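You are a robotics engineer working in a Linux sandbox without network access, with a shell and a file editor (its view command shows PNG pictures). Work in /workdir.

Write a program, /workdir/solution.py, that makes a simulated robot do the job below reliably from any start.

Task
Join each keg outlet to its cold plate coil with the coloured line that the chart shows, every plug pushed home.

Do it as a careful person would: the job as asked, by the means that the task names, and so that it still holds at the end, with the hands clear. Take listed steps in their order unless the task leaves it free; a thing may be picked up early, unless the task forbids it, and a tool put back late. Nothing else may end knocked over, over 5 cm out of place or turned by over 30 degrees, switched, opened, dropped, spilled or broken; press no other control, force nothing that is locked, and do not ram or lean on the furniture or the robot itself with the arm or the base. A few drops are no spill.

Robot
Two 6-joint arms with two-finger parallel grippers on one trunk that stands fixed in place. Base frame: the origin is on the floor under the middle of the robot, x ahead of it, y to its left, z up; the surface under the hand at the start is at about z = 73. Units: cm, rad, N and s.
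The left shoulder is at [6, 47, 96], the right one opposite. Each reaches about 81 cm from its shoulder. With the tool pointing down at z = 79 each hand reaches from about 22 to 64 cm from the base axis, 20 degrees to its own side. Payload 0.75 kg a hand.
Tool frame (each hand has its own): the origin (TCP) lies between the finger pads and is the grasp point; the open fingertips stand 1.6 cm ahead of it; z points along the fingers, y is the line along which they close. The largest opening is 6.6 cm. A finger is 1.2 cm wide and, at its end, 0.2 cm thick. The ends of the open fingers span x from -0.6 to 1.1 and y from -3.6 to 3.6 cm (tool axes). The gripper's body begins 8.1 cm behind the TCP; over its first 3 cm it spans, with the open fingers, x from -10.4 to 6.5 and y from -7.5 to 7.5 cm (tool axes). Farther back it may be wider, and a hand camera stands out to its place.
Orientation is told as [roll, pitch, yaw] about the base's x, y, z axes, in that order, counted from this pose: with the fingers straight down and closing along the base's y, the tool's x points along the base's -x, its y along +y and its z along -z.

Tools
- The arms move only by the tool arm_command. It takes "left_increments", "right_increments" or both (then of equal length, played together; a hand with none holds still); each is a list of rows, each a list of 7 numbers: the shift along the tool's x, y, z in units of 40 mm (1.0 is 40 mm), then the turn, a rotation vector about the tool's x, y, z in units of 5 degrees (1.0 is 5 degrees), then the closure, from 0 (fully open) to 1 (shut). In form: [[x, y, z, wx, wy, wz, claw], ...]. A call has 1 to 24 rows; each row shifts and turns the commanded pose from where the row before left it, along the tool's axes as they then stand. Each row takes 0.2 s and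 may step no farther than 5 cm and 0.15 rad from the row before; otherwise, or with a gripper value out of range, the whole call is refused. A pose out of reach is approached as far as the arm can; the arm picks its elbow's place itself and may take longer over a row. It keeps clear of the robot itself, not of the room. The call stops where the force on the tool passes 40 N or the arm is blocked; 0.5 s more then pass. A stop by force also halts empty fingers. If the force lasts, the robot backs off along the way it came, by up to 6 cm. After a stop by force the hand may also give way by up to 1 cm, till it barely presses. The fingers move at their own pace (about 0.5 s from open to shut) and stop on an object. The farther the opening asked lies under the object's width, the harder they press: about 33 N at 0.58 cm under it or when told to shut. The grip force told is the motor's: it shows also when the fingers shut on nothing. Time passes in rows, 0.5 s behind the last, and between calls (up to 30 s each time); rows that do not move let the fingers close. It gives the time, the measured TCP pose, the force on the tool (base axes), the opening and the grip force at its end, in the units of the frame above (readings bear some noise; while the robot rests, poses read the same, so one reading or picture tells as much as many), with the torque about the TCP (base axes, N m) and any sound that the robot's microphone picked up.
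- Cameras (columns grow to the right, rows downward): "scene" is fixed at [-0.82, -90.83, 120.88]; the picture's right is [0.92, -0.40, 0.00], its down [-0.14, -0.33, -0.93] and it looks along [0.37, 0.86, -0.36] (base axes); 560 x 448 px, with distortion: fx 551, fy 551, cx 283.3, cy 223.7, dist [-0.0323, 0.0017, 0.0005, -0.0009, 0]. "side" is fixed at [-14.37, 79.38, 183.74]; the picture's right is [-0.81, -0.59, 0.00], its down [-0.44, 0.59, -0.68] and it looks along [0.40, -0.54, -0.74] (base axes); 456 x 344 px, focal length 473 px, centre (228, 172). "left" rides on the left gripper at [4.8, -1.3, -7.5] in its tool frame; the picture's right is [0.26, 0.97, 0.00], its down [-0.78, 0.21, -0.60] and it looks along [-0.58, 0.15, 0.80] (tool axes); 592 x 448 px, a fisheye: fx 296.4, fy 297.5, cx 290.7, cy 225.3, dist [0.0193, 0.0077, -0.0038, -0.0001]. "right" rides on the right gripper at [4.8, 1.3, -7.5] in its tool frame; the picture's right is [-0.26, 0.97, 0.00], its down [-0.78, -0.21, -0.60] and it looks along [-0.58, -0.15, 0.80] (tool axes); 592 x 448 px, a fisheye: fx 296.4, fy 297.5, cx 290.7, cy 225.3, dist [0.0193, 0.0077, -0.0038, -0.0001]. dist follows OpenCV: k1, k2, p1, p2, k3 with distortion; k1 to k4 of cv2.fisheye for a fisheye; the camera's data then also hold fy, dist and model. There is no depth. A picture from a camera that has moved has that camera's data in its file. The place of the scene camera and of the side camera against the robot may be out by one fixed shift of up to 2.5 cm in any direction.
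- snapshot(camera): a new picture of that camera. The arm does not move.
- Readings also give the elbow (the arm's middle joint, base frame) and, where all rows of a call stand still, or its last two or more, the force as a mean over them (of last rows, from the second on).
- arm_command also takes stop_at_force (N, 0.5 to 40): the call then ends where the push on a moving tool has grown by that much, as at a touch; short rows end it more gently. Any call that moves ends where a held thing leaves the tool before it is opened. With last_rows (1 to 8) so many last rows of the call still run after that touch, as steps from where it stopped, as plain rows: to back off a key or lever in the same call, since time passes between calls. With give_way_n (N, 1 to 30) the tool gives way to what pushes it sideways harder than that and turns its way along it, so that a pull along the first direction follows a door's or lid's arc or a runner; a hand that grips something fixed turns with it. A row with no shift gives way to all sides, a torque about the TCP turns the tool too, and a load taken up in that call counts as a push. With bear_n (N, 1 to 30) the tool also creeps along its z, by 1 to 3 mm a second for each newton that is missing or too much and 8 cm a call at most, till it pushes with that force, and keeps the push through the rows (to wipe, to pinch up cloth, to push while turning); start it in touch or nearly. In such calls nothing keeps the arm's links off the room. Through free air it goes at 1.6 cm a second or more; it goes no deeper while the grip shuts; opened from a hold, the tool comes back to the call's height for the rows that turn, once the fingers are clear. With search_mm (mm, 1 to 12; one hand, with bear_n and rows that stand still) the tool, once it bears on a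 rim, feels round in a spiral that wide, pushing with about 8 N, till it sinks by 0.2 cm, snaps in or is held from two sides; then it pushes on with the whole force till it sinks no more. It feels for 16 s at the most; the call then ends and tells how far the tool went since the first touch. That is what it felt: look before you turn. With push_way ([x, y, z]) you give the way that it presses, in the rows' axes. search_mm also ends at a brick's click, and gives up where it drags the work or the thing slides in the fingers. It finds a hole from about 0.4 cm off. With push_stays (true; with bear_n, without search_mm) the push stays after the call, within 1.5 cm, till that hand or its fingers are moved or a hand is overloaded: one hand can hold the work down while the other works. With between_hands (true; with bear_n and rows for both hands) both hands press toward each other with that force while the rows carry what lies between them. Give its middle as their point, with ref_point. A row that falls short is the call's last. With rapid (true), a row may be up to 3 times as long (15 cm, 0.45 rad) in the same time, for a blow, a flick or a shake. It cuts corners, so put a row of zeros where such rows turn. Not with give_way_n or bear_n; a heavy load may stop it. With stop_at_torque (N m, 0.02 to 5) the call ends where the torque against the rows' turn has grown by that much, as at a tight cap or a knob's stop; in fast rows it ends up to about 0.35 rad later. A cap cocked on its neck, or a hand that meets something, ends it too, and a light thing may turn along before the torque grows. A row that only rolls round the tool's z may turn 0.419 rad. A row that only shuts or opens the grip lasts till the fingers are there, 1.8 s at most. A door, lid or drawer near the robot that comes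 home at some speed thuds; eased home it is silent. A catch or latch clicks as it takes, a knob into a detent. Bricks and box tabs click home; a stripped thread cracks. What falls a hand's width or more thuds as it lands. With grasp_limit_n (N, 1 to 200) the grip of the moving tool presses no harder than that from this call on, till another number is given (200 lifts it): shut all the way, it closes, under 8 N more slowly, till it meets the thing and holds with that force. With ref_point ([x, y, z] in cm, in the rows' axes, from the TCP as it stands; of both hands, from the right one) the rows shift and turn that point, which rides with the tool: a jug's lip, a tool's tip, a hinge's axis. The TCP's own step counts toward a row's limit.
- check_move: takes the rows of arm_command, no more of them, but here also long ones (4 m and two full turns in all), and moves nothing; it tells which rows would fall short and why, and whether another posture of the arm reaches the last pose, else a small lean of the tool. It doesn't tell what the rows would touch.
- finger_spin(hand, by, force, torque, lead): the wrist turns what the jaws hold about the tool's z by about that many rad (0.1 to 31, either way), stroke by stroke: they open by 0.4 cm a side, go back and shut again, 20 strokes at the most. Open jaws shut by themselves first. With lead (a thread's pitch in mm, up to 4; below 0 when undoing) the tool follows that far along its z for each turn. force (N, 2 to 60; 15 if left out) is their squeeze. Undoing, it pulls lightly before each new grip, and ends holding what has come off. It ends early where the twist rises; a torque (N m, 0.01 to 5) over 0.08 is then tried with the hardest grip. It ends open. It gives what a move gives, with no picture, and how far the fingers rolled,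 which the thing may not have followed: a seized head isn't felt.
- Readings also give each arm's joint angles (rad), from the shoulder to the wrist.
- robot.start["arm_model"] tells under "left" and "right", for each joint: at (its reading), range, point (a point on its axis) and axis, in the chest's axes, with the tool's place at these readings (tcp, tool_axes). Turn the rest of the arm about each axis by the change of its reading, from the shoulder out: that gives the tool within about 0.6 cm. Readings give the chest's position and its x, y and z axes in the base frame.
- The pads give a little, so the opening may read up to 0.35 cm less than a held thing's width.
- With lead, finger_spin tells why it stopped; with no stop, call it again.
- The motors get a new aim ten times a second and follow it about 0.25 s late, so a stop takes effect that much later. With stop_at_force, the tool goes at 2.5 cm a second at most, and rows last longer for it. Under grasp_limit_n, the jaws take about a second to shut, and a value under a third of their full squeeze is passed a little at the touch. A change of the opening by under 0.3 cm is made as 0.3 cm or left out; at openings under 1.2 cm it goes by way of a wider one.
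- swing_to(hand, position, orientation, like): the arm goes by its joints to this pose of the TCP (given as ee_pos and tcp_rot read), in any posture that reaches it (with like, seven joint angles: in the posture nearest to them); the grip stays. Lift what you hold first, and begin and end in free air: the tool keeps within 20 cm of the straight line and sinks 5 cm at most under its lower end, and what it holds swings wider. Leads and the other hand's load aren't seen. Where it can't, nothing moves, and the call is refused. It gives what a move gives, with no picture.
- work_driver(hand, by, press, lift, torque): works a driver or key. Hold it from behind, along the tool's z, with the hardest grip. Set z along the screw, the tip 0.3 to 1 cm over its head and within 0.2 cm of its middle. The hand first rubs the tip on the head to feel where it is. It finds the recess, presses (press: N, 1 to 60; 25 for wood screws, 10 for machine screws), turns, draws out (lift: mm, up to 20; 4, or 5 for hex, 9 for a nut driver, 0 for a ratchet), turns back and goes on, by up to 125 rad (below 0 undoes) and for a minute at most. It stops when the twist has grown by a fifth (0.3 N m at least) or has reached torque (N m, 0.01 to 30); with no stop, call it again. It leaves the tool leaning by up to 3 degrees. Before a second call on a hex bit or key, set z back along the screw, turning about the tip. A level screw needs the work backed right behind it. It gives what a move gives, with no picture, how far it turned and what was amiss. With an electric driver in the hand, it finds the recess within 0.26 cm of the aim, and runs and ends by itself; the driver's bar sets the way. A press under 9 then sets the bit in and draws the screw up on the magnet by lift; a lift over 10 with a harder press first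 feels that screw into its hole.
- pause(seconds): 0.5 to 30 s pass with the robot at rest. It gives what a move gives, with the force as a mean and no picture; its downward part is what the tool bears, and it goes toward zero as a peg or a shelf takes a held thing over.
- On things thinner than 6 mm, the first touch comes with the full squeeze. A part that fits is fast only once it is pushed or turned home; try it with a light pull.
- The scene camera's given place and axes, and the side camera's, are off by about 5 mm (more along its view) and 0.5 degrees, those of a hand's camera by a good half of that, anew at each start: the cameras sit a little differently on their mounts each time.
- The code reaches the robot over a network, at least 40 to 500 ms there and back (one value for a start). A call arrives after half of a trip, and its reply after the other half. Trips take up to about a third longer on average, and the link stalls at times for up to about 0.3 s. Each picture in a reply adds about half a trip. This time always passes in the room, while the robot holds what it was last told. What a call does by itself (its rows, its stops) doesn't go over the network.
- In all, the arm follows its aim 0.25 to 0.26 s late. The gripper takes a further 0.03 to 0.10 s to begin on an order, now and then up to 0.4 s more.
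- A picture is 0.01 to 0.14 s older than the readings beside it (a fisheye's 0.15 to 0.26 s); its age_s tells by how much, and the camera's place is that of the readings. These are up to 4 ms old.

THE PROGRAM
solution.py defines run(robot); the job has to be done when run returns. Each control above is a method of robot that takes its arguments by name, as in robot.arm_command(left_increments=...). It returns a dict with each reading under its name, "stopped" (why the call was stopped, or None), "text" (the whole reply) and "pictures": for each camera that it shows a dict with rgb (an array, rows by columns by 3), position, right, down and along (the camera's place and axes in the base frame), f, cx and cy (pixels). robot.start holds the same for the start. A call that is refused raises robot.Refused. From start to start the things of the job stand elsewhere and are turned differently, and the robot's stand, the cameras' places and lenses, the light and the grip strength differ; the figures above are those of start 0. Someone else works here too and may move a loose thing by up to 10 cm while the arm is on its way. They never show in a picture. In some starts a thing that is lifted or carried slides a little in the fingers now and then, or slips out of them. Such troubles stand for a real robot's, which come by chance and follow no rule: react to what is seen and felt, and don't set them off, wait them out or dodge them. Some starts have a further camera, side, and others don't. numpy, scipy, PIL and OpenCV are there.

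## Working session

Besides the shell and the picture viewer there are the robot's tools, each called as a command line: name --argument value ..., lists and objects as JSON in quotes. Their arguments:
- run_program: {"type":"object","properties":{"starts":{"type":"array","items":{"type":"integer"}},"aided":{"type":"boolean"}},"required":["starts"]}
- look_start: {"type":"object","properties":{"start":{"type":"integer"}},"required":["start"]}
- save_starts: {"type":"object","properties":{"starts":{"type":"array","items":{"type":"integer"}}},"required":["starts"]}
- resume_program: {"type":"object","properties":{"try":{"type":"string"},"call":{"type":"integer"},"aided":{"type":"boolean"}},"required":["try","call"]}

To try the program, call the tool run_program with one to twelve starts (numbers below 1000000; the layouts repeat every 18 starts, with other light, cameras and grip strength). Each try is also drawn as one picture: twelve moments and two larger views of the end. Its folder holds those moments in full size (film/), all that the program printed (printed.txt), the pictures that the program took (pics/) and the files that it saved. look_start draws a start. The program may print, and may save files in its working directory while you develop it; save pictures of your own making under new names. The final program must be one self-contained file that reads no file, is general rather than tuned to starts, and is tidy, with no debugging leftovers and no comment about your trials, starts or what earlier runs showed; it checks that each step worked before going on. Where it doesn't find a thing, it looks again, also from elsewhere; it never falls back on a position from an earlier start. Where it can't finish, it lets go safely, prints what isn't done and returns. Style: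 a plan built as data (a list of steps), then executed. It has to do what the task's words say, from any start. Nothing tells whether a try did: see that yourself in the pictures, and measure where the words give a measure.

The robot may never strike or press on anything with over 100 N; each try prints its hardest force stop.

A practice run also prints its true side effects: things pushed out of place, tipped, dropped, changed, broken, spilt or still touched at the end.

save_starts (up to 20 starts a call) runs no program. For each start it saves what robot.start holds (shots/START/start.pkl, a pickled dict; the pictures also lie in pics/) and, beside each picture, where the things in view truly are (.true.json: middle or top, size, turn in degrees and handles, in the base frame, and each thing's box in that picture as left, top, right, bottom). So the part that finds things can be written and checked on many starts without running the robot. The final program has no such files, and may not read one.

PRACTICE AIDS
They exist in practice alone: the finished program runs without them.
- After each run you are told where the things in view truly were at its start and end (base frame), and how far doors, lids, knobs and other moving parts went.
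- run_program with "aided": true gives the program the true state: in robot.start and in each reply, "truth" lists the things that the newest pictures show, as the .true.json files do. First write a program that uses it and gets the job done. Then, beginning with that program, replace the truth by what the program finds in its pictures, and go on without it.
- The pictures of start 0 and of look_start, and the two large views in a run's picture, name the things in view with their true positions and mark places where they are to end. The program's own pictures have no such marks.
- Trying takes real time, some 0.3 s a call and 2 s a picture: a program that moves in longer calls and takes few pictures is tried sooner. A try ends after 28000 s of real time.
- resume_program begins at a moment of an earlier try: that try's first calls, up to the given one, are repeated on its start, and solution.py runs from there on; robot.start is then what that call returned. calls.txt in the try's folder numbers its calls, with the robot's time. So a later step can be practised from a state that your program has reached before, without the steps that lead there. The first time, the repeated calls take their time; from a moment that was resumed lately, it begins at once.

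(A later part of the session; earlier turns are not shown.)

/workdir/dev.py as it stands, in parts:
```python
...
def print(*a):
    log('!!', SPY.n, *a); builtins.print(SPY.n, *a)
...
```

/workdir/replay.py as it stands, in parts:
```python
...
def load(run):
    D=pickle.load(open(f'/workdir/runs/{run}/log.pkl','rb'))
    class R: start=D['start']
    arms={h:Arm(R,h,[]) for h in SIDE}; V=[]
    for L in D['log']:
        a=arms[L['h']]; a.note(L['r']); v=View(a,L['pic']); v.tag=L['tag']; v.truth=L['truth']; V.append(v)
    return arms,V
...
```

```bash
cd /workdir; cat src/d_grasp.py; cat lg.py ins.py sh.py mk.py replay.py mkresume.py
```

```text
# ---------------------------------------------------------------- grasps

LEAN = -18.0  # the hand leans back so that its fingers clear the box's top edge
GRIP_AT = -0.55  # the pads' middle, along the plug
GRIP_DEPTH = 0.7  # from the plug's axis to the fingertips
HOVER = 7.0
LINE_LENGTH = 61.0

# A place on a line to take hold of, with the line's heading and radius there, and the plug that it is for.
Hold = namedtuple("Hold", "cost point axis radius plug")
# A direct grasp suits the socket; any other serves only to lay the plug down in a better place.
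Grasp = namedtuple("Grasp", "cost arm pose approach opening plug on_cord direct")


def hand_points(opening):
    """Points on the fingers, the gripper's body and the camera, in the tool's frame."""
    points = []
    for z in np.arange(FINGER[-1, 0], FINGER[0, 0], -0.6):
        front, back, *sides = finger_section(z)
        points += product(np.linspace(front, back, 4), np.outer((-1, 1), opening / 2 + np.array(sides)).ravel(), [z])
    points += product((-3.5, 0, 3), np.linspace(-1, 1, 7) * (opening / 2 + 4.2), (-8.1, -11, -14))
    points += product((-10.4, -7, 4.5, 6.5), (-3, 0, 3), (-7.5, -11))
    return np.array(points)


def grasp_pose(point, R, opening, table):
    """The pose with the pads round a point, the fingertips as deep as the table lets them go."""
    corners = np.array(list(product((-0.6, 0.6), np.array([-1, 1]) * (opening / 2 + 0.2), [FINGER[-1, 0]])))
    return Pose(point - R[:, 2] * (point[2] + (corners @ R.T)[:, 2].min() - table) / R[2, 2], R)


def holding(point, R):
    """The pose that holds a plug by this point in free air."""
    return Pose(point - (FINGER[-1, 0] - GRIP_DEPTH) * R[:, 2], R)


def lean_for(held):
    """The hand's pitch at which a plug, given in the tool's frame, lies level."""
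    return float(np.degrees(np.arctan2(-held.axis[2], -held.axis[0])))


def is_level(held):
    """Whether the pin can be brought level into a socket before the fingers meet the box."""
    return -52 < lean_for(held) < -3


def is_firm(held):
    """Whether the pads reach far enough round the plug that its cord won't swing it."""
    return is_level(held) and held.at(GRIP_AT)[2] < FINGER[-1, 0] - 0.27


def other_lines(view, colour, spots, valid=True):
    """Which spots of a fine grid show a line of another colour; thin fringes of colour don't count."""
    taken = valid & (sum(view.sample(view.masks[other], spots, 0) for other in COLOURS if other != colour) > 0.55)
    return cv2.morphologyEx(taken.astype(np.uint8), cv2.MORPH_OPEN, np.ones((3, 3))) > 0


def elbow_room(hold, table):
    """How much free table there is for the fingers to either side of a hold."""
    _, point, axis, radius, plug = hold
    across = np.arange(-2.8, 2.81, 0.1)
    spots = point + np.arange(-1.2, 1.21, 0.1)[:, None, None] * axis + across[:, None] * unit(np.cross(axis, UP))
    spots[..., 2] = table + 0.45
    beside = np.abs((spots - point) @ unit(np.cross(axis, point - plug.view.eye))) > radius + 0.05
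    taken = other_lines(plug.view, plug.colour, spots, beside & plug.view.shows(spots))
    return float(np.min(np.abs(across[taken.any(0)]), initial=2.8)) - radius


def cord_spots(view, colour, table, boxes):
    """Points along the middle of a cord as it lies on the table, each with its direction."""
    spots = grid(np.arange(18, 60, 0.15), np.arange(-56, 56, 0.15), table + CORD_RADIUS)
    plan = view.sample(table_masks(view, boxes)[colour], spots, 0)
    ridge = blur(plan, 1.5) - 2 * blur(plan, 9)
    found = []
    for i, j in peaks(ridge, 3, 0.15):
        if any(length(spots[i, j] - point) < 1.5 for point, _ in found) or min(i, j) < 10:
            continue
        cells = np.argwhere(plan[i - 10:i + 11, j - 10:j + 11] > 0.5)
        if len(cells) > 40:
            spread, ways = np.linalg.eigh(np.cov(cells.T))
            middle = spots[i, j] + 0.15 * np.r_[(cells.mean(0) - 10) @ ways[:, 0] * ways[:, 0], 0]
            if spread[0] < 4 and spread[1] > 25:
                found.append((middle, np.r_[ways[:, 1], 0]))
    return [spot for spot in found if in_sight(view, spot[0], boxes)]


def free_space(views, table, boxes, colour):
    """A map of the table: a function that tells how far points lie from the other lines."""
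    corner, step = np.array([18.0, -54.0]), 0.12
    spots = grid(corner[0] + step * np.arange(340), corner[1] + step * np.arange(900), table + CORD_RADIUS)
    seen, taken = np.zeros(spots.shape[:2], bool), np.zeros(spots.shape[:2], bool)
    for view in views:
        shown = cv2.resize(in_sight(view, spots[::5, ::5], boxes).astype(np.uint8), spots.shape[1::-1]) > 0
        seen |= shown
        taken |= other_lines(view, colour, spots, shown)
    room = step * cv2.distanceTransform((~taken).astype(np.uint8), cv2.DIST_L2, 3) * np.where(seen, 1, 0.3)
    return lambda points: read_pixels(room.astype(np.float32), ((points[..., :2] - corner) / step)[..., ::-1], 0)


import sys,re
run,a,b=sys.argv[1],int(sys.argv[2]),int(sys.argv[3]); only=sys.argv[4] if len(sys.argv)>4 else None
for l in open(f'/workdir/runs/{run}/log.txt'):
    m=re.match(r'\s*(?:>|!!)?\s*(\d+)',l)
    if m and a<=int(m.group(1))<=b and (not only or re.search(only,l)) and "['choose']" not in l:
        l=re.sub(r'\s+',' ',l).replace("['","").replace("']","").replace("'","").replace(', ',',').replace('[ ','[').replace(' ]',']')
        print(l.strip()[:210])
import sys,re,glob
for run in sorted(sum((glob.glob(f'/workdir/runs/{a}') for a in sys.argv[1:]),[])):
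    print(run.split('/')[-1]); seq=[]; hd=''
    for l in open(run+'/log.txt'):
        m=re.match(r'> (\d+) line_up \(<(\w+) \w+>\) -> \(\w+\[(.*?)\] ax\[(.*?)\]',l)
        if m: c=m.group(3).split(); hd=f'{m.group(1):>4} {m.group(2)[:3]} x{float(c[0]):.1f} z{float(c[2]):.1f}'; seq=[]
        if re.match(r"\s+\d+ \S+ \['reseat'\]",l): hd=l.split()[0]+' reseat'; seq=[]
        m=re.match(r"\s+\d+ \S+ \['(enter|push_home|feel|push)'\] (\w) \[.*?\] F \[(.*?)\] w \S+ \[\('\w+', \[(.*?)\], (\d+)\)",l)
        if m:
            F=[float(x) for x in m.group(3).split()]; x=float(m.group(4).split(',')[0])
            t=('e' if m.group(1)=='enter' else '')+f'{round((x-50)*10)}'+('' if m.group(1)=='enter' else f'/{-F[0]:.0f}')+('S' if 'first touch' in l else '')+('B' if 'blocked' in l else '')+('*' if 'snap' in l else '')
            if m.group(1)=='enter' and seq and seq[-1][0]=='e' and '*' not in seq[-1]: seq[-1]=t
            elif not any('*' in s for s in seq): seq.append(t)
            arm=m.group(2)
        m=re.match(r'> \d+ push_home .*-> (\w+)',l)
        if m: print(' ',hd,arm,' '.join(seq),'' if m.group(1)=='True' else 'FAIL')
from replay import *
ns=[int(a) for a in sys.argv[2].split(',')]
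sheet(sys.argv[1],ns,cols=int(sys.argv[3]) if len(sys.argv)>3 else 2,scale=float(sys.argv[4]) if len(sys.argv)>4 else 1.0,gain=1.25)
from replay import *
ims=[]; cache={}
for a in sys.argv[1:]:
    run,n=a.split(':'); run=glob.glob(f'/workdir/runs/{run[:3]}_start{run[3:]}')[0].split('/')[-1]
    if run not in cache: cache[run]=load2(run)
    arms,V,boxes,table=cache[run]; v=min(V,key=lambda v:abs(v.n-int(n)))
    im=np.clip(v.rgb*1.2,0,255).astype(np.uint8)
    for p in find_plugs(v,table,boxes):
        for q in v.project(plug_outline(v.eye,p.centre,p.axis)[0]): cv2.circle(im,tuple(np.round(q).astype(int)),0,(255,0,255),-1)
        print(a,p.colour,p.centre,round(p.score,2))
    ims.append(np.vstack([im[::-1,::-1][130:],maskimg(v)[::-1,::-1][130:]]))
while len(ims)>3 and len(ims)%3: ims.append(0*ims[0])
save('a.png',np.vstack([np.hstack(ims[i:i+3]) for i in range(0,len(ims),3)]))
import pickle,sys,time,glob
from mont import mont
import numpy as np
np.set_printoptions(precision=2, suppress=True, linewidth=170)
exec(''.join(open(f).read() for f in sorted(glob.glob('/workdir/src/[a-d]_*.py'))))
def load(run):
    D=pickle.load(open(f'/workdir/runs/{run}/log.pkl','rb'))
    class R: start=D['start']
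    arms={h:Arm(R,h,[]) for h in SIDE}; V=[]
    for L in D['log']:
        a=arms[L['h']]; a.note(L['r']); v=View(a,L['pic']); v.tag=L['tag']; v.truth=L['truth']; V.append(v)
    return arms,V
def true_plug(v,p):
    return min((np.array(t['centre']) for t in v.truth if t['name']==p.colour+' line plug'),key=lambda t:length(t-p.centre),default=np.zeros(3))
def load2(run):
    D=pickle.load(open(f'/workdir/runs/{run}/views.pkl','rb'))
    class R: start=D['start']
    arms={h:Arm(R,h,[]) for h in SIDE}; V=[]
    last={}
    for L in D['views']: last[L['h']]=L
    for h,L in last.items(): arms[h].offsets=L['offsets']; arms[h].mount_error=L['mount_error']
    for L in D['views']:
        a=arms[L['h']]; a.reading=Pose(*L['reading']); a.angles=L['angles']; a.width=L['width']
        pic=dict(L['pic']); pic['rgb']=cv2.imdecode(pic['rgb'],1)
        v=View(a,pic); v.n=L['n']; v.ctx=L['ctx']; v.truth=L['truth']; V.append(v)
    return arms,V,[Box(*b) for b in D['boxes']],D['table']
def save(name,img): cv2.imwrite('/workdir/v/'+name,np.clip(np.nan_to_num(img),0,255).astype(np.uint8)[...,::-1] if img.ndim==3 else np.clip(np.nan_to_num(img),0,255).astype(np.uint8))
def sheet(run,ns,cols=2,scale=1.0,name='a.png',gain=1.0):
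    D=pickle.load(open(f'/workdir/runs/{run}/views.pkl','rb')); W={L['n']:L for L in D['views']}; ims=[]
    for n in ns:
        n=min(W,key=lambda k:abs(k-n)); im=cv2.imdecode(W[n]['pic']['rgb'],1)[::-1,::-1].copy()
        im=cv2.resize(np.clip(im*float(gain),0,255).astype(np.uint8),None,fx=scale,fy=scale,interpolation=cv2.INTER_AREA)
        cv2.putText(im,f"{n} {W[n]['h'][0]} {W[n]['ctx'][-1:]}",(5,16),0,0.5,(255,255,0),1); ims.append(im)
    while len(ims)%cols: ims.append(0*ims[0])
    save(name,np.vstack([np.hstack(ims[i:i+cols]) for i in range(0,len(ims),cols)]))
def true_plugs(v,boxes):
    """true plugs mapped to the calibrated frame"""
    mid=(boxes[0].middle+boxes[1].middle)/2
    d=boxes[0].middle-boxes[1].middle; R=turn((np.arctan2(d[1],d[0])-np.pi/2)*UP)
    T=np.array([53.46,5*round(mid[1]/5),77.5]); out=[]
    for t in v.truth:
        if t['name'].endswith('line plug'):
            c=t['name'].split()[0]; ctr=np.array(t['centre'])
            L=[u for u in v.truth if u['name']==c+' beer line']
            if not L: continue
            e=min(np.array(L[0]['corners']),key=lambda e:length(e-ctr))
            out.append(Plug(c,R@(ctr-T)+mid,R@unit(ctr-e),length(ctr-e)))
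    return out
def maskimg(v):
    C=dict(green=(0,200,0),orange=(255,128,0),black=(0,0,0),yellow=(255,255,0),blue=(0,0,255),grey=(255,255,255))
    im=np.full(v.rgb.shape,128.)
    for k,c in C.items(): im[v.masks[k]>0.5]=c
    return im
"""python mkresume.py RUN CALL: dev build that takes calibration and state from an earlier run"""
from replay import *
import os
run,call=sys.argv[1],int(sys.argv[2])
arms,V,boxes,table=load2(run); seen={}
yc=5*round((boxes[0].middle[1]+boxes[1].middle[1])/10)
W=dict(green=(0,1),orange=(1,0),black=(2,3),yellow=(3,2),blue=(4,4)); done=set()
for v in V:
    if v.n<=call:
        for t in v.truth:
            if t['name'].endswith('line plug') and abs(t['centre'][2]-77.5)<0.2 and t['centre'][0]>52.2: done.add((t['name'].split()[0],int(t['centre'][1]<yc)))
src=f'''

def _plan(job):
    job.table={table!r}; job.boxes=[Box(np.array(m), y, p) for m, y, p in {[(b.middle.tolist(),float(b.yaw),float(b.pitch)) for b in boxes]!r}]
    for a,(o,m) in zip(job.arms,{[(a.offsets.tolist(),a.mount_error.tolist()) for a in arms.values()]!r}): a.offsets=np.array(o); a.mount_error=np.array(m)
    job.plan=[Step(c,col,Socket(job.boxes[k],{W!r}[c][k])) for c in ('black','blue','green','yellow','orange') for k,col in enumerate(COLUMNS)]
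    for s in job.plan: s.placed=s.done=(s.colour,list(COLUMNS).index(s.column)) in {done!r}
Job.make_plan=_plan
'''.replace('np.float64','')
os.system('./build.sh'); open('solution.py','a').write(src); print(sorted(done))
```

```bash
cd /workdir; cat src/b_vision.py
```

```text
# ---------------------------------------------------------------- sockets

RING_RADIUS = 1.03


@dataclass(eq=False)
class Box:
    """A row of five sockets in an upright face; yaw is the way that the plugs go in."""
    middle: np.ndarray
    yaw: float
    pitch: float

    @property
    def inward(self):
        return level(self.yaw)

    @property
    def across(self):
        return level(self.yaw + 90)

    @property
    def sockets(self):
        """From left to right."""
        return self.middle + self.pitch * np.arange(2, -3, -1)[:, None] * self.across

    def face(self, centre, half_width, half_height, step):
        """Points on the face round a centre, laid out as an upright picture."""
        right, down = (np.arange(-round(half / step), round(half / step) + 1) * step for half in (half_width, half_height))
        return centre - right[None, :, None] * self.across - down[:, None, None] * UP

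    @property
    def half_size(self):
        return np.array([8, 2 * self.pitch + 4.2, 4.7])

    def local(self, points):
        return (points - self.middle) @ np.array([self.inward, self.across, UP]).T - self.half_size * AHEAD

    def distance(self, points):
        """How far the points lie outside the housing."""
        gaps = np.abs(self.local(points)) - self.half_size
        return length(np.maximum(gaps, 0)) + np.minimum(gaps.max(-1), 0)

    def hides(self, eye, points):
        """Whether the housing lies between the eye and the points."""
        start, way = self.local(eye), self.local(points) - self.local(eye) + 1e-9
        shares = np.array([(sign * self.half_size - start) / way for sign in (-1, 1)])
        return np.maximum(shares.min(0).max(-1), 0) < np.minimum(shares.max(0).min(-1), 1)


def ring_pattern(radius):
    """A socket's look (a dark hole, a bright rim, a dark ring) and each pixel's distance in radii."""
    steps = np.arange(-int(1.3 * radius), int(1.3 * radius) + 1) / radius
    off = np.hypot(*np.meshgrid(steps, steps))
    return blur(((off > 0.42) & (off < 0.63)) | (off > 1), 0.09 * radius), off


def find_rings(view, face, radii, least, surround=2.0):
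    """Places on a grid of face points that look like sockets, with their scores."""
    picture, step = view.sample(view.brightness, face), length(face[0, 1] - face[0, 0])
    score = np.zeros_like(picture)
    for radius in radii:
        pattern, off = ring_pattern(radius / step)
        match = cv2.matchTemplate(picture, pattern, cv2.TM_CCOEFF_NORMED, mask=(off < surround).astype(np.float32))
        rim = len(pattern) // 2
        inner = score[rim:-rim, rim:-rim]
        np.maximum(inner, np.where(np.abs(match) <= 1, match, 0), out=inner)
    rings = []
    for i, j in peaks(score, 15, least)[:30]:
        place = face[i, j].copy()
        for low, high in (((i - 1, j), (i + 1, j)), ((i, j - 1), (i, j + 1))):
            bend = 2 * score[i, j] - score[low] - score[high]
            place += (face[high] - face[i, j]) * (score[high] - score[low]) / (2 * bend + 1e-9)
        rings.append((place, float(score[i, j])))
    return [ring for ring in rings if view.shows(ring[0], -0.3)]


def find_mouth(view, box, expected):
    """The mouth of an empty socket from close by, where a finger may cover some of its ring; or None."""
    rings = find_rings(view, box.face(expected, 2.4, 2.4, 0.04), [RING_RADIUS], 0.58, 1.13)
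    return rings[0][0] if rings else None


def find_rows(view, box):
    """Every row of five evenly spaced sockets near a box's plane, each from left to right."""
    rings = find_rings(view, box.face(box.middle, 32, 9, 0.1), RING_RADIUS * np.arange(0.7, 1.45, 0.1), 0.6)
    places, scores = np.array([r[0] for r in rings]), np.array([r[1] for r in rings])
    rows = []
    for first, last in product(places, repeat=2):
        span = (first - last) @ box.across
        if 14 < span < 28 and abs(first[2] - last[2]) < 0.25 * span:
            gaps = length(np.linspace(first, last, 5)[:, None] - places)
            if gaps.min(1).max() < 0.035 * span and scores[gaps.argmin(1)].mean() > 0.72:
                rows.append(places[gaps.argmin(1)])
    return rows


# ---------------------------------------------------------------- plugs

COLOURS = ("green", "orange", "black", "yellow", "blue")
PLUG_RADIUS, CORD_RADIUS = 0.8, 0.3
# Collar, body and pin: where each begins along the plug and its radius there, then its end likewise.
PLUG_PARTS = np.array([[-2.7, 0.40, -1.9, 0.48], [-1.9, 0.785, 1.1, 0.785], [1.1, 0.29, 2.7, 0.29]])
BODY_BEVEL = 0.035
PLUG_TIP = PLUG_PARTS[2, 2]
PIN_LENGTH = PLUG_TIP - PLUG_PARTS[2, 0]


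@dataclass(eq=False)
class Plug:
    colour: str
    centre: np.ndarray
    axis: np.ndarray
    score: float = 0.0
    view: View = field(default=None, repr=False)

    def at(self, along):
        return self.centre + along * self.axis


def plug_likeness(view, masks, colour, centres, axes):
    """How well plugs of this colour, so placed, would explain the picture (0 to 1)."""
    sideways = unit(np.cross(axes, view.eye - centres))
    facing = np.cross(sideways, axes)

    def cover(name, alongs, acrosses, height=0.0, outside=0.0):
        along, across = (v.reshape(-1, 1) for v in np.meshgrid(alongs, acrosses))
        points = (centres + height * facing)[:, None] + along * axes[:, None] + across * sideways[:, None]
        return view.sample(masks[name], points, outside).mean(1)

    def shown_or_hidden(name, *where):
        hidden = sum(cover(other, *where, outside=0.25) for other in COLOURS if other != colour)
        return np.minimum(cover(name, *where) + 0.55 * hidden, 1)

    body = np.minimum(1.1 * cover(colour, (-1.4, -0.9, -0.4, 0.1, 0.7), (-0.5, 0, 0.5), 0.3), 1)
    flanks = 1 - cover(colour, (-1.4, -0.4, 0.6), (-1.2, 1.2))
    front = 1 - cover(colour, (2.3, 2.9), (-0.6, 0.6)) / 2 - cover(colour, (3.3, 3.8), (0,)) / 2
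    collar = shown_or_hidden("grey", (-2.4, -2.2), (-0.15, 0.15), 0.4)
    cord = shown_or_hidden(colour, (-3.2, -3.6), (-0.1, 0.1), 0.2)
    return body * flanks * front * (0.4 + 0.6 * collar) * (0.5 + 0.5 * cord)


def plug_outline(eye, centre, axis):
    """Points on the edges that a plug shows to the eye, and the edges' directions."""
    height = (eye - centre) @ axis
    toward = eye - centre - height * axis
    far, toward = length(toward), unit(toward)
    edges = []
    for part, (start, start_r, end, end_r) in enumerate(PLUG_PARTS):
        slope = (end_r - start_r) / (end - start)
        flank = np.arccos(np.clip((start_r + slope * (height - start)) / far, -1, 1))
        for share, sign in product(np.linspace(0, 1, (6, 14, 7)[part])[1:-1], (-1, 1)):
            edges.append((start + share * (end - start), start_r + share * (end_r - start_r), sign * flank, False))
        for along, radius, outward in ((start, start_r, -1), (end, end_r, 1)):
            on_body = part != 1 and PLUG_PARTS[1, 0] <= along <= PLUG_PARTS[1, 2]
            near_side = on_body or (height - along) * outward < 0
            if part == 1:
                along, radius = along - outward * BODY_BEVEL, radius - BODY_BEVEL
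            for share in np.linspace(-0.75, 0.75, (5, 11, 5)[part]):
                edges.append((along, radius, share * flank if near_side else np.pi + share * (np.pi - flank), True))
    along, radius, angle, is_rim = np.array(edges).T[..., None]
    radial = np.cos(angle) * toward + np.sin(angle) * np.cross(axis, toward)
    points = centre + along * axis + radius * radial
    sight = points[:, None] + unit(eye - points)[:, None] * np.arange(0.1, 3.5, 0.1)[:, None] - centre
    depth = sight @ axis
    off = length(sight - depth[..., None] * axis)
    hidden = np.zeros(len(points), bool)
    for start, start_r, end, end_r in [*PLUG_PARTS, (PLUG_PARTS[0, 0] - 1.5, CORD_RADIUS, PLUG_PARTS[0, 0], CORD_RADIUS)]:
        hidden |= ((depth > start) & (depth < end) & (off < np.interp(depth, (start, end), (start_r, end_r)) - 0.06)).any(1)
    return points[~hidden], np.where(is_rim > 0, np.cross(axis, radial), axis)[~hidden]


def nearest_edges(view, pixels, normals, reach):
    """For each pixel the strongest edge along its normal: how far off it lies and its weight."""
    steps = np.arange(-reach - 1, reach + 1.01, 0.25)
    profile = read_pixels(view.contrast, pixels[:, None] + normals[:, None] * steps[:, None])
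    slope, steps = length(profile[:, 4:] - profile[:, :-4]), steps[2:-2]
    crest = np.pad((slope[:, 1:-1] >= slope[:, 2:]) & (slope[:, 1:-1] >= slope[:, :-2]), ((0, 0), (1, 1)))
    best = np.argmax(slope * crest * np.exp(-0.6 * (steps / reach) ** 2), 1)[:, None]
    strength = np.take_along_axis(slope * crest, best, 1)
    top = np.clip(slope - 0.7 * strength, 0, None) * (np.abs(steps - steps[best]) < 1.3)
    return top @ steps / (top.sum(1) + 1e-9), np.clip(strength[:, 0] / 12, 0, 1)


def fit_plug(view, plug, doubt, reaches=(3, 2, 2)):
    """Fit a plug to the edges in the picture; doubt(centre, axis) weighs what is known besides.

    Returns the fitted plug and the share of its outline that lies on an edge."""
    centre, axis = plug.centre, plug.axis
    for reach in reaches:
        points, directions = plug_outline(view.eye, centre, axis)
        seen = view.shows(points, -0.08)
        if seen.sum() < 12:
            return plug, 0.0
        points, directions = points[seen], directions[seen]
        pixels = view.project(points)
        normals = unit(view.project(points + 0.02 * directions) - pixels) @ [[0, 1], [-1, 0]]
        offsets, weights = nearest_edges(view, pixels, normals, reach)
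        sideways = unit(np.cross(axis, UP))
        pivots = np.array([sideways, np.cross(sideways, axis)])

        def misses(x):
            R = turn(x[3:] @ pivots)
            moved = view.project(centre + x[:3] + (points - centre) @ R.T)
            errors = (((moved - pixels) * normals).sum(1) - offsets) * weights
            return np.r_[soften(errors, max(0.5, reach / 4)), doubt(centre + x[:3], R @ axis)]

        fit = least_squares(misses, np.zeros(5), max_nfev=12)
        centre, axis = centre + fit.x[:3], turn(fit.x[3:] @ pivots) @ axis
    agreement = np.mean((np.abs(fit.fun[:len(points)]) < 0.57) & (weights > 0.5))
    return Plug(plug.colour, centre, axis, plug.score, view), float(agreement)


def fit_lying(view, plug, table):
    """Fit a plug that lies flat on the table or, held up by its cord, rests on its nose."""
    far = length(plug.centre - view.eye)

    def doubt(centre, axis):
        lowest = min(centre[2] + along * axis[2] - radius for along, radius in PLUG_PARTS.reshape(-1, 2))
        return far ** 2 / 100 * np.array([lowest - table, 2.5 * axis[2]])

    guesses = [(plug, (3, 2, 2))]
    if far < 26:
        raised = Plug(plug.colour, plug.centre + 0.4 * unit(view.eye - plug.centre), unit(plug.axis - 0.25 * UP), plug.score)
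        guesses += [(plug, (7, 4, 2, 2)), (raised, (7, 4, 2, 2))]
    return max((fit_plug(view, guess, doubt, reaches) for guess, reaches in guesses), key=lambda fit: fit[1])


def confirm(view, guess, table):
    """A guess fitted to the picture and scored by its likeness and its outline; None if it is no plug."""
    if not view.shows(np.array([guess.at(-2.1), guess.at(1.1)]), 0.0).all():
        return None
    plug, agreement = fit_lying(view, guess, table)
    score = float(np.sqrt(guess.score * agreement))
    plausible = score > 0.5 and abs(plug.centre[2] - table - PLUG_RADIUS) < 3 and abs(plug.axis[2]) < 0.7
    return replace(plug, score=score, view=view) if plausible else None


def find_again(view, plug, table):
    """A plug that is known from another picture, by its body alone; or None."""
    found = confirm(view, plug, table)
    if found is None:
        return None
    body = found.at(np.arange(-1.5, 0.9, 0.2)[:, None]) + 0.5 * unit(view.eye - found.centre)
    return found if view.sample(view.masks[plug.colour], body[None], 0).mean() > 0.4 else None


def in_sight(view, points, boxes):
    """Whether the picture shows these points, near enough and not behind a box."""
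    hidden = np.any([box.hides(view.eye, points) for box in boxes], 0)
    return view.shows(points) & (length(points - view.eye) < 58) & ~hidden


def table_masks(view, boxes):
    """The view's colour masks without the boxes, whose shaded faces would pass for black."""
    height, width = view.rgb.shape[:2]
    ends = view.eye + 100 * view.ray(np.moveaxis(np.mgrid[0.5:width:2, 0.5:height:2], 0, -1).swapaxes(0, 1))
    covered = np.any([box.hides(view.eye, ends) for box in boxes], 0)
    return dict(view.masks, black=view.masks["black"] * cv2.resize((~covered).astype(np.float32), (width, height)))


def find_plugs(view, table, boxes, colours=COLOURS):
    """The plugs that the picture shows lying on the table, best first."""
    height = table + PLUG_RADIUS
    spots = grid(np.arange(12, 70, 0.2), np.arange(-64, 64, 0.2), height)
    seen = cv2.resize(in_sight(view, spots[::3, ::3], boxes).astype(np.uint8), spots.shape[1::-1])
    pixels, masks = view.project(spots), table_masks(view, boxes)
    yaw, along, across = (v.reshape(-1, 1) for v in
                          np.meshgrid(np.radians(np.arange(0, 360, 9)), np.arange(-0.6, 1.3, 0.3), (-0.3, 0, 0.3)))
    axes = np.cos(yaw) * AHEAD + np.sin(yaw) * LEFT
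    plugs = []
    for colour in colours:
        plan = read_pixels(masks[colour], pixels, 0)
        blobs = (blur(plan, 3.5) - 0.6 * blur(plan, 10)) * seen * (blur(plan, 12) < 0.55)
        for i, j in peaks(blobs, 11, 0.3)[:20]:
            centres = spots[i, j] + along * axes + across * np.cross(axes, UP)
            scores = plug_likeness(view, masks, colour, centres, axes)
            turned_round = axes @ axes[scores.argmax()] < -0.8
            guesses = [Plug(colour, centres[k], axes[k], float(scores[k]), view)
                       for k in (scores.argmax(), (scores * turned_round).argmax()) if scores[k] > max(0.3, 0.6 * scores.max())]
            plugs += filter(None, (confirm(view, guess, table) for guess in guesses))
    found = []
    for plug in sorted(plugs, key=lambda p: -p.score):
        if not any(same(plug, p, 2.5) for p in found):
            found.append(plug)
    return found


def edge_support(view, plug, shifts, turns, width=2.0, front=PLUG_TIP + 0.1):
    """How well the plug's outline, as far as front, lies on edges after each shift and turn (0 to 1)."""
    points, directions = plug_outline(view.eye, plug.centre, plug.axis)
    seen = view.shows(points, -0.08) & ((points - plug.centre) @ plug.axis < front)
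    points = plug.centre + shifts[:, None] + (points[seen] - plug.centre) @ turns.transpose(0, 2, 1)
    pixels = view.project(points)
    normals = unit(view.project(points + 0.02 * directions[seen] @ turns.transpose(0, 2, 1)) - pixels) @ [[0, 1], [-1, 0]]
    slope = length(np.subtract(*(read_pixels(view.contrast, pixels + way * normals) for way in (width, -width))))
    weights = 1 + (np.abs(directions[seen] @ plug.axis) < 0.5)
    return np.tanh(slope / 25) @ weights / max(weights.sum(), 20)


def find_held(view, plug):
    """A plug between the fingers, where it may have slid or tipped; with the fit's agreement."""
    across = view.tool.R[:, 1]
    upward = np.cross(plug.axis, across)
    slips = np.array(list(product(np.arange(-1.3, 1.31, 0.1), np.arange(-0.75, 0.76, 0.15), np.arange(-0.48, 0.49, 0.08))))
    shifts = slips[:, :2] @ [plug.axis, upward]
    turns = Rotation.from_rotvec(slips[:, 2:] * across).as_matrix()
    support = edge_support(view, plug, shifts, turns) - 0.03 * length(slips / [1.0, 0.5, 0.3])

    def doubt(centre, axis):
        return [4 * (centre - view.tool.p) @ across, 40 * axis @ across, *(0.5 * (centre - plug.centre)), *(2 * (axis - plug.axis))]

    guesses = [plug] + [Plug(plug.colour, plug.centre + shifts[k], turns[k] @ plug.axis) for k in np.argsort(-support)[:3]]
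    return max((fit_plug(view, guess, doubt, (5, 3, 2)) for guess in guesses), key=lambda fit: fit[1])


def find_seated(view, colour, box, expected):
    """How far a plug of this colour stands short of home, or None if none is seen there.

    It is measured from the arc of the socket's ring that shows above the plug."""
    arc = np.radians(np.arange(-100, 101, 8))[:, None]
    radial = np.cos(arc) * UP + np.sin(arc) * box.across
    mouths = box.face(expected, 1.9, 1.5, 0.03).reshape(-1, 1, 3)
    outside, inside = (view.sample(view.brightness, mouths + (RING_RADIUS + way) * radial) for way in (0.09, -0.09))
    rims = np.tanh((outside - inside) / 0.6).mean(1)
    mouth = mouths[rims.argmax(), 0]
    home = Plug(colour, mouth - PLUG_PARTS[1, 2] * box.inward, box.inward)
    gaps, yaws = np.array(list(product(np.arange(-0.3, PIN_LENGTH, 0.04), np.arange(-0.15, 0.16, 0.015)))).T
    turns = Rotation.from_rotvec(yaws[:, None] * UP).as_matrix()
    centres = mouth - (PLUG_PARTS[1, 2] + gaps[:, None]) * (turns @ box.inward)
    support = edge_support(view, home, centres - home.centre, turns, 1.2, front=0.8)
    best = support.argmax()
    body = centres[best] + np.arange(-1.4, 0.8, 0.2)[:, None] * box.inward + 0.5 * unit(view.eye - mouth)
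    colour_share = view.sample(view.masks[colour], body[None], 0).mean()
    find_seated.info = (rims.max(), support[best], colour_share)
    return float(gaps[best]) if rims.max() > 0.6 and support[best] > 0.55 and colour_share > 0.3 else None


def same(a, b, within):
    return a.colour == b.colour and length(a.centre - b.centre) < within


# ---------------------------------------------------------------- calibration

OFFSET_SPREAD = np.radians([1.0, 0.7, 0.7, 3.0, 1.5, 3.0])
MOUNT_SPREAD = np.r_[[0.25] * 3, np.radians([0.3] * 3)]
TABLE_SPREAD = 0.3


def calibrate(arms, boxes, rings, plugs):
    """Adjust the joint offsets, the cameras' mounts and the boxes till all pictures agree.

    rings lists sightings as (view, box, socket number, pixel); plugs holds for each plug
    its sightings as (view, pixel). Returns the table's height and the typical miss in pixels."""
    views = {sight[0] for sight in rings} | {view for sights in plugs for view, _ in sights}
    unknown = 12 * len(arms) + 1

    def misses(x):
        for arm, own in zip(arms, x[1:unknown].reshape(-1, 2, 6)):
            arm.offsets, arm.mount_error = own[0] * OFFSET_SPREAD, own[1] * MOUNT_SPREAD
        for box, own in zip(boxes, x[unknown:].reshape(-1, 5)):
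            box.middle, box.yaw, box.pitch = own[:3].copy(), own[3], own[4]
        for view in views:
            view.place()
        errors = [view.project(box.sockets[number]) - pixel for view, box, number, pixel in rings]
        for sights in plugs:
            places = np.array([view.onto(pixel, (TABLE_Z + x[0] * TABLE_SPREAD + PLUG_RADIUS) * UP, UP)
                               for view, pixel in sights])
            middle = np.average(places, 0, [length(view.eye - places[0]) ** -2 for view, _ in sights])
            errors += [0.6 * (view.project(middle) - pixel) for view, pixel in sights]
        return np.concatenate(errors)

    x = np.concatenate([[0], *(np.r_[arm.offsets / OFFSET_SPREAD, arm.mount_error / MOUNT_SPREAD] for arm in arms),
                        *(np.r_[box.middle, box.yaw, box.pitch] for box in boxes)])
    for tolerance in (20.0, 2.0):
        x = least_squares(lambda x: np.r_[soften(misses(x) / 0.35, tolerance), x[:unknown]], x, max_nfev=8).x
    return TABLE_Z + x[0] * TABLE_SPREAD, float(np.percentile(np.abs(misses(x)), 75))


def plug_sightings(views, table, boxes):
    """The clear sightings of each plug that several pictures show."""
    groups = []
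    for plug in (p for view in views for p in find_plugs(view, table, boxes) if p.score > 0.68):
        group = next((g for g in groups if same(g[0], plug, 9)), None)
        groups.append([plug]) if group is None else group.append(plug)
    return [[(p.view, p.view.project(p.centre)) for p in group] for group in groups if len(group) > 1]


def row_sightings(views, boxes):
    """The rings of each whole row that shows near a box."""
    return [(view, box, number, view.project(place)) for view, box in product(views, boxes)
            for row in find_rows(view, box) if length(row[2] - box.middle) < 10 for number, place in enumerate(row)]


def ring_sightings(views, boxes):
    """The rings that show where the boxes' sockets are expected."""
    sights = []
    for view, box in product(views, boxes):
        for place, _ in find_rings(view, box.face(box.middle, 2 * box.pitch + 3, 3, 0.07), [RING_RADIUS], 0.78):
            number = length(box.sockets - place).argmin()
            if length(box.sockets[number] - place) < 1.5:
                sights.append((view, box, number, view.project(place)))
    return sights
```

```bash
cd /workdir; cat > trk.py <<'E'
import pickle,sys,numpy as np
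run,col=sys.argv[1],sys.argv[2]; a=int(sys.argv[3]) if len(sys.argv)>3 else 0; b=int(sys.argv[4]) if len(sys.argv)>4 else 99999
D=pickle.load(open(f'/workdir/runs/{run}/views.pkl','rb')); last=[]
for L in D['views']:
    if not a<=L['n']<=b: continue
    cur=[np.array(t['centre']) for t in L['truth'] or [] if t['name']==col+' line plug']
    new=[c for c in cur if all(np.linalg.norm(c-o)>0.6 for o in last)]
    if new:
        print(L['n'],L['h'][0],L['ctx'][-1:],[c.tolist() for c in cur]); last=(cur+[o for o in last if len(cur)<2 and all(np.linalg.norm(c-o)>15 for c in cur)])[:2]
E
python trk.py 021_start33 orange; ls runs/021_start33 runs/021_start33/film; cat runs/021_start33/printed.txt | head -20
```

```text
4 l [] [[24.1, 33.9, 73.8], [25.1, -26.9, 73.8]]
570 r ['sight'] [[24.1, 33.2, 73.8], [25.5, -27.4, 77.2]]
579 l ['choose'] [[23.4, 37.9, 73.8], [32.6, -22.0, 73.8]]
598 r ['sight'] [[23.3, 37.5, 73.8], [32.7, -22.2, 77.1]]
602 r ['sight'] [[23.0, 41.3, 73.8], [47.0, 0.2, 77.1]]
604 r ['sight'] [[23.0, 41.4, 73.8], [49.0, 0.6, 77.4]]
631 r ['sight'] [[12.4, -0.8, 41.8], [46.5, 0.4, 77.1]]
641 l ['choose'] [[29.3, -12.8, 0.8], [3.2, -21.1, 6.0]]
runs/021_start33:
calls.txt
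film
film.png
log.txt
pics
printed.txt
solution.py
views.pkl

runs/021_start33/film:
00_0s.png
01_100s.png
02_206s.png
03_330s.png
04_626s.png
05_952s.png
06_1302s.png
07_1783s.png
08_2435s.png
09_2847s.png
10_3330s.png
11_3805s.png
307 Trouble with the green line's plug for its keg outlet: the left arm was held up on its way.
683 Trouble with the orange line's plug for its keg outlet: no way to take its plug was found.
729 Trouble with the orange line's plug for its keg outlet: no way to take its plug was found.
775 Trouble with the orange line's plug for its keg outlet: no way to take its plug was found.
821 Trouble with the orange line's plug for its keg outlet: no way to take its plug was found.
867 Trouble with the orange line's plug for its keg outlet: no way to take its plug was found.
913 Trouble with the orange line's plug for its keg outlet: no way to take its plug was found.
959 Trouble with the orange line's plug for its keg outlet: no way to take its plug was found.
1005 Trouble with the orange line's plug for its keg outlet: no way to take its plug was found.
1051 Trouble with the orange line's plug for its keg outlet: no way to take its plug was found.
1097 Trouble with the orange line's plug for its keg outlet: no way to take its plug was found.
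1143 Trouble with the orange line's plug for its keg outlet: no way to take its plug was found.
1189 Trouble with the orange line's plug for its keg outlet: no way to take its plug was found.
1235 Trouble with the orange line's plug for its coil: no way to take its plug was found.
1281 Trouble with the orange line's plug for its coil: no way to take its plug was found.
1327 Trouble with the orange line's plug for its coil: no way to take its plug was found.
1373 Trouble with the orange line's plug for its coil: no way to take its plug was found.
1419 Trouble with the orange line's plug for its coil: no way to take its plug was found.
1465 Trouble with the orange line's plug for its coil: no way to take its plug was found.
1511 Trouble with the orange line's plug for its coil: no way to take its plug was found.
```

```bash
cd /workdir; python trk.py 021_start34 orange; cat runs/021_start34/printed.txt | head -40;  cat runs/021_start35/printed.txt | head -40
```

```text
4 l [] [[25.8, 13.7, 73.8], [38.4, -45.7, 73.8]]
313 r ['sight'] [[26.0, 13.9, 73.8], [38.2, -45.2, 77.2]]
316 r ['sight'] [[26.3, 13.4, 73.8], [47.1, -9.9, 77.1]]
318 r ['sight'] [[26.4, 13.4, 73.8], [49.0, -9.3, 77.3]]
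339 r ['check_seat'] [[26.4, 13.5, 73.8], [52.4, -9.5, 77.5]]
362 r ['sight'] [[24.1, 15.9, 73.8], [52.4, -9.5, 77.5]]
365 r ['sight'] [[12.9, -8.5, 47.6], [52.4, -9.5, 77.5]]
367 r ['sight'] [[13.2, -4.4, 47.4], [52.4, -9.5, 77.5]]
692 l ['choose'] [[13.3, -7.0, 48.0], [52.3, -9.5, 77.5]]
694 l ['choose'] [[13.2, -6.3, 48.1], [52.3, -9.5, 77.5]]
755 l ['choose'] [[13.5, -3.8, 48.1], [52.3, -9.5, 77.5]]
757 l ['choose'] [[13.1, -6.8, 47.9], [52.3, -9.5, 77.5]]
879 l ['choose'] [[14.5, -4.8, 48.3], [52.2, -9.5, 77.5]]
881 l ['choose'] [[13.7, -5.2, 48.5], [52.2, -9.5, 77.5]]
944 l ['choose'] [[13.7, -5.9, 48.4], [52.2, -9.5, 77.5]]
1138 l ['choose'] [[13.9, -6.7, 48.6], [52.2, -9.5, 77.5]]
1203 l ['choose'] [[13.9, -7.3, 48.4], [52.2, -9.5, 77.5]]
1269 l ['choose'] [[14.3, -9.0, 49.0], [52.2, -9.5, 77.5]]
808 Trouble with the orange line's plug for its keg outlet: the fingers closed to 0.1 cm.
936 Trouble with the orange line's plug for its keg outlet: the fingers closed to 0.0 cm.
1000 Trouble with the orange line's plug for its keg outlet: the fingers closed to 0.0 cm.
1065 Trouble with the orange line's plug for its keg outlet: the fingers closed to 0.0 cm.
1130 Trouble with the orange line's plug for its keg outlet: the fingers closed to 0.0 cm.
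1195 Trouble with the orange line's plug for its keg outlet: the fingers closed to 0.0 cm.
1261 Trouble with the orange line's plug for its keg outlet: the fingers closed to 0.0 cm.
1316 Trouble with the orange line's plug for its keg outlet: there is no room for the fingers.
1381 Trouble with the orange line's plug for its keg outlet: the fingers closed to 0.0 cm.
1417 Not done: the orange line's plug for its keg outlet.
done 9 tries [2, 1, 1, 1, 1, 1, 12, 1, 1, 2] cpu 227
231 Trouble with the green line's plug for its keg outlet: something lies under the fingers.
252 Trouble with the green line's plug for its keg outlet: something lies under the fingers.
273 Trouble with the green line's plug for its keg outlet: something lies under the fingers.
294 Trouble with the green line's plug for its keg outlet: something lies under the fingers.
894 Not done: the green line's plug for its keg outlet.
done 9 tries [2, 2, 12, 1, 3, 1, 1, 1, 1, 1] cpu 72
```

```bash
cd /workdir; python lg.py 021_start33 556 645 | cut -c1-200
```

```text
> 557 loose_plugs () -> (orange[23.97 33.66 74.06] ax[-0.03 1. -0.01] 0.89,orange[24.85 -27.1 74.06] ax[0.04 -1. -0.01] 0.90)
558 check every row is in reach
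559 check every row is in reach
> 559 choose () -> (<orange L0>,G(cost 0.7 right [25.02 -26.15 75.25] z[-0.15 -0.32 -0.94] open 3.0 cord False direct True orange[24.85 -27.1 74.06] ax[0.04 -1. -0.01] 0.90))
560 1097.2 [] l [30.81,33.2,106.48] F [1.3 -1.2 0.8] w 6.59 []
561 1101.0 aim_grasp r [26.18,-25.32,82.52] F [0.6 0.3 1.] w 4.48 []
> 562 near_find (view562) -> orange[25.06 -27.04 74.09] ax[0.01 -1. -0.04] 0.81
563 check every row is in reach
> 563 aim_grasp (<orange L0>) -> G(cost 0.7 right [25.26 -26.11 75.25] z[-0.16 -0.31 -0.94] open 3.0 cord False direct True orange[25.06 -27.04 74.09] ax[0.01 -1. -0.04] 0.81)
564 1104.7 touch_down r [25.4,-25.72,77.41] F [-0.3 0.1 1.5] w 2.96 []
565 1105.8 touch_down r [25.16,-25.67,76.8] F [0.6 1.6 1.3] w 2.96 [(orange,[25.1,-26.9,73.8],90)]
566 1106.9 touch_down r [24.95,-25.62,75.87] F [0.7 -0.1 0.6] w 2.96 [(orange,[25.1,-26.9,73.8],90)]
567 1108.7 touch_down r [24.77,-25.59,74.95] F [1.1 1.5 5.8] w 2.92 [(orange,[25.1,-26.9,73.8],90)] ["stopped in row 5 (right hand): the force on the tool changed by as much as was asked; the commande
> 567 touch_down () -> -0.02
568 1110.3 pick r [24.69,-25.66,75.01] F [-0. -0.2 0.4] w 1.44 [(orange,[25.1,-27.0,73.9],90)]
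569 1112.1 pick r [25.06,-26.04,78.26] F [0.2 -0.2 -2.] w 1.44 [(orange,[25.5,-27.4,77.2],92)]
> 570 find_held (view570) -> (orange[25.42 -27.66 77.32] ax[0.01 -1. 0.02] 0.00,0.93)
> 570 sight () -> (view570,orange[-0.61 0.14 1.55] ax[-0.95 0.01 0.3] 0.00)
> 570 pick () -> orange[-0.61 0.14 1.55] ax[-0.95 0.01 0.3] 0.00
> 570 resting_place (<orange L0>) -> P[32.18 -21.11 75.12]
571 1115.1 lay_down r [31.71,-20.26,81.4] F [-1.5 -1.1 1.2] w 1.44 [(orange,[32.1,-21.6,80.3],90)]
572 1116.5 lay_down r [31.91,-20.71,78.02] F [-0.7 -1.5 0.1] w 1.44 [(orange,[32.3,-22.0,76.9],91)]
573 1118.4 lay_down r [32.04,-20.6,75.05] F [-1.1 -0.9 1.1] w 1.44 [(orange,[32.4,-21.9,74.0],90)]
574 1120.0 let_go r [32.03,-20.59,75.0] F [-1.3 -1.2 1.1] w 2.85 [(orange,[32.6,-22.0,73.8],90)]
575 1121.4 let_go r [31.85,-20.68,76.4] F [-0.6 0.4 -1.9] w 2.85 [(orange,[32.6,-22.0,73.8],90)]
576 1123.0 let_go r [32.59,-19.42,81.63] F [-0.3 0. -1.2] w 2.85 []
> 576 let_go () -> None
> 576 lay_down (<orange L0>) -> None
577 1126.8 [] r [34.59,-23.21,100.43] F [1.6 2.3 0.4] w 2.85 []
> 585 loose_plugs () -> (orange[23.31 37.65 74.06] ax[-0.01 1. -0.01] 0.87,orange[32.38 -22.25 74.06] ax[0.13 -0.99 -0.01] 0.85)
586 check left hand would fall short: row 4 (row 4: the arm would meet the robots body; short by 1.4 cm and 0.0 rad; no
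587 check left hand would fall short: row 4 (row 4: the arm would meet the robots body; short by 1.1 cm and 0.0 rad; no
588 check every row is in reach
> 588 choose () -> (<orange L0>,G(cost 0.0 right [32.27 -21.41 74.98] z[0.04 -0.31 -0.95] open 3.0 cord False direct True orange[32.38 -22.25 74.06] ax[0.13 -0.99 -0.01] 0.85))
589 1144.7 [] l [30.77,32.95,106.45] F [1.8 -1.2 0.9] w 6.59 []
590 1148.1 aim_grasp r [31.94,-20.84,82.18] F [0.3 0.4 0.7] w 4.51 []
> 591 near_find (view591) -> orange[32.55 -22.2 74.05] ax[0.12 -0.99 -0.03] 0.92
> 591 aim_grasp (<orange L0>) -> G(cost 0.0 right [32.45 -21.36 74.98] z[0.04 -0.31 -0.95] open 3.0 cord False direct True orange[32.55 -22.2 74.05] ax[0.12 -0.99 -0.03] 0.92)
592 1151.5 touch_down r [31.7,-21.25,77.06] F [-0.4 -1.1 1.] w 3.0 [(orange,[32.6,-22.0,73.8],90)]
593 1152.5 touch_down r [31.95,-21.15,76.3] F [-0.9 -0.1 0.2] w 3.0 [(orange,[32.6,-22.0,73.8],90)]
594 1153.6 touch_down r [32.01,-21.27,75.58] F [-1.7 -0.9 0.5] w 3.0 [(orange,[32.6,-22.0,73.8],90)]
595 1155.6 touch_down r [31.98,-21.22,74.61] F [-1.7 -1.2 2.1] w 2.96 [(orange,[32.6,-22.0,73.8],90)] ["stopped in row 6 (right hand): the force on the tool changed by as much as was asked; the comman
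> 595 touch_down () -> 0.06
596 1157.2 pick r [32.01,-21.22,74.62] F [-0.5 -0.8 0.4] w 1.44 [(orange,[32.7,-22.0,73.9],91)]
597 1159.0 pick r [31.9,-21.42,77.83] F [0.2 0.5 -1.8] w 1.44 [(orange,[32.7,-22.2,77.1],91)]
> 598 find_held (view598) -> (orange[32.61 -22.44 77.36] ax[0.12 -0.99 0.01] 0.00,0.93)
> 598 sight () -> (view598,orange[-0.43 0.15 1.14] ax[-0.95 0.01 0.31] 0.00)
> 598 pick () -> orange[-0.43 0.15 1.14] ax[-0.95 0.01 0.31] 0.00
599 1165.1 line_up r [45.31,0.09,80.57] F [0.2 0.8 1.4] w 1.44 [(orange,[45.7,1.1,79.4],91)]
600 1166.1 line_up r [45.3,0.07,80.53] F [0.6 0. 1.] w 1.44 [(orange,[45.7,1.1,79.3],91)]
601 1167.8 line_up r [46.63,-0.78,78.36] F [-2. -2.4 0.7] w 1.44 [(orange,[47.0,0.2,77.1],90)]
> 602 find_held (view602) -> (orange[46.66 0. 77.5] ax[1. -0. -0.02] 0.00,0.76)
> 602 sight () -> (view602,orange[-0.4 0.14 1.12] ax[-0.95 -0. 0.31] 0.00)
603 1170.1 line_up r [48.64,-0.44,78.65] F [-2.4 -2.5 0.6] w 1.44 [(orange,[49.0,0.6,77.4],90)]
> 604 find_held (view604) -> (orange[48.69 0.35 77.81] ax[1. -0.01 0.] 0.00,0.80)
> 604 sight () -> (view604,orange[-0.4 0.15 1.12] ax[-0.95 -0. 0.31] 0.00)
605 1172.2 line_up r [49.6,-0.54,78.62] F [-3. -2.8 0.9] w 1.44 [(orange,[50.0,0.5,77.3],91)]
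606 1173.8 line_up r [50.26,-0.42,78.58] F [-3.2 -3. 0.8] w 1.44 [(orange,[50.6,0.6,77.3],90)]
> 606 line_up (<orange L0>) -> (orange[-0.4 0.15 1.12] ax[-0.95 -0. 0.31] 0.00,[53.36 0.3 77.78])
607 1175.2 enter r [50.45,-0.36,78.67] F [-3.7 -3.3 1.2] w 1.44 [(orange,[50.8,0.6,77.3],90)]
608 1176.7 enter r [50.48,-0.31,78.68] F [-6.1 -4.7 3.2] w 1.44 [(orange,[50.8,0.7,77.4],90)]
609 1178.3 enter r [50.47,-0.31,78.63] F [-6.8 -4.4 3.3] w 1.44 [(orange,[50.8,0.7,77.3],91)]
610 1179.9 enter r [50.46,-0.26,78.58] F [-8.6 -5.8 3.2] w 1.44 [(orange,[50.8,0.7,77.3],92)]
611 1181.5 enter r [50.47,-0.26,78.56] F [-9.4 -5.3 2.8] w 1.44 [(orange,[50.8,0.7,77.3],92)]
> 611 enter (<orange L0>) -> None
612 1183.4 ease r [50.47,-0.26,78.54] F [-3. -2.9 3.5] w 1.44 [(orange,[50.8,0.7,77.3],92)]
613 1184.8 ease r [50.36,-0.26,78.51] F [-2.2 -2.5 0.4] w 1.44 [(orange,[50.7,0.7,77.2],92)]
614 1186.2 ease r [50.37,-0.26,78.5] F [-1.4 -1.1 0.3] w 1.44 [(orange,[50.7,0.7,77.2],92)]
> 614 ease () -> None
615 1204.4 push_home r [50.76,0.26,78.1] F [-10.9 -1. -0.8] w 1.44 [(orange,[50.8,1.0,76.9],104)] the right tool went since the first touch: [0.32,-0.08,-0.07]
616 1205.8 push_home r [50.76,0.26,78.11] F [-11. 1.6 -3.1] w 1.44 [(orange,[50.8,1.0,76.9],104)]
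617 1207.7 push_home r [50.76,0.28,78.11] F [-10.3 0.2 -1.2] w 1.44 [(orange,[50.8,1.0,76.9],104)]
618 1209.9 push_home r [50.77,0.25,78.11] F [-16.4 -2.1 -2.5] w 1.44 [(orange,[50.8,1.0,76.9],104)]
619 1211.9 push_home r [50.78,0.27,78.1] F [-17.4 -2. -0.6] w 1.44 [(orange,[50.8,1.0,76.9],104)]
620 1213.7 push_home r [50.73,0.33,78.07] F [-24.4 -5.6 -1.4] w 1.44 [(orange,[50.8,1.1,76.9],105)] stopped in row 6 (right hand): the arm was blocked; the commanded pose is now the measured one
621 1218.5 ease r [43.98,4.72,76.19] F [-3. -3.5 1.3] w 1.44 [(orange,[44.0,5.3,75.0],101)]
622 1219.9 ease r [43.9,4.66,76.14] F [-1.7 -2.4 1.2] w 1.44 [(orange,[43.9,5.3,75.0],101)]
623 1221.2 ease r [43.79,4.61,75.96] F [-1.8 -2.9 1.2] w 1.44 [(orange,[43.8,5.2,74.8],100)]
624 1222.6 ease r [43.68,4.48,75.8] F [0.8 0.1 0.6] w 1.44 [(orange,[43.7,5.1,74.6],100)]
> 624 ease () -> None
> 624 push_home (<orange L0>) -> False
625 1223.8 plug_in r [43.68,4.48,75.79] F [-0.3 -1.1 0.7] w 1.44 [(orange,[43.7,5.1,74.6],100)]
626 1228.2 plug_in r [50.06,-0.52,77.03] F [3.1 2.9 -2.3] w 1.44 [(orange,[50.1,0.3,75.9],107)]
627 1229.7 plug_in r [49.87,-0.71,78.66] F [3.6 3.4 -1.7] w 1.44 [(orange,[50.0,0.2,77.6],108)]
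628 1231.5 plug_in r [47.73,-0.55,78.68] F [3. 2.9 -1.7] w 1.44 [(orange,[47.8,0.4,77.6],108)]
629 1234.1 line_up r [45.22,-0.02,81.11] F [-0.2 -0.1 0.5] w 1.44 [(orange,[45.4,0.9,80.1],109)]
630 1236.1 line_up r [46.45,-0.51,78.09] F [-3. -2.5 0.4] w 1.44 [(orange,[46.5,0.4,77.1],107)]
> 631 find_held (view631) -> (orange[46.24 0.19 77.43] ax[0.95 -0.14 0.29] 0.00,0.76)
> 631 sight () -> (view631,orange[-0.25 0.13 0.84] ax[-1. -0.01 -0.02] 0.00)
> 631 line_up (<orange L0>) -> (orange[-0.25 0.13 0.84] ax[-1. -0.01 -0.02] 0.00,None)
> 631 plug_in (<orange L0>) -> False
> 631 resting_place (<orange L0>) -> P[42. -27.16 74.98]
632 1242.6 lay_down r [42.1,-26.65,80.92] F [0.2 0.3 0.1] w 1.44 [(orange,[42.7,-27.2,80.5],109)]
633 1243.6 lay_down r [42.09,-26.67,80.8] F [-0.2 -0. 0.7] w 1.44 [(orange,[42.6,-27.3,80.4],109)]
634 1245.0 lay_down r [41.8,-26.78,77.49] F [-0.2 -0.1 0.8] w 1.44 [(orange,[42.3,-27.3,77.0],110)]
635 1247.0 lay_down r [41.44,-27.11,74.78] F [-0.9 -1.5 4.8] w 1.44 [(orange,[42.0,-27.6,74.3],110)]
636 1249.5 let_go r [41.48,-27.07,74.66] F [-1.1 -0.5 1.5] w 2.89 [(orange,[42.4,-27.8,73.8],90)]
637 1251.4 let_go r [40.98,-27.08,76.15] F [0.1 0. -1.9] w 2.92 []
638 1253.0 let_go r [41.36,-25.94,81.26] F [-0.1 -0.4 -1.6] w 2.92 [] heard: thud,thud
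> 638 let_go () -> None
> 638 lay_down (<orange L0>) -> None
639 1256.6 [] r [34.82,-23.36,100.27] F [2.2 1. -0.3] w 2.92 []
```

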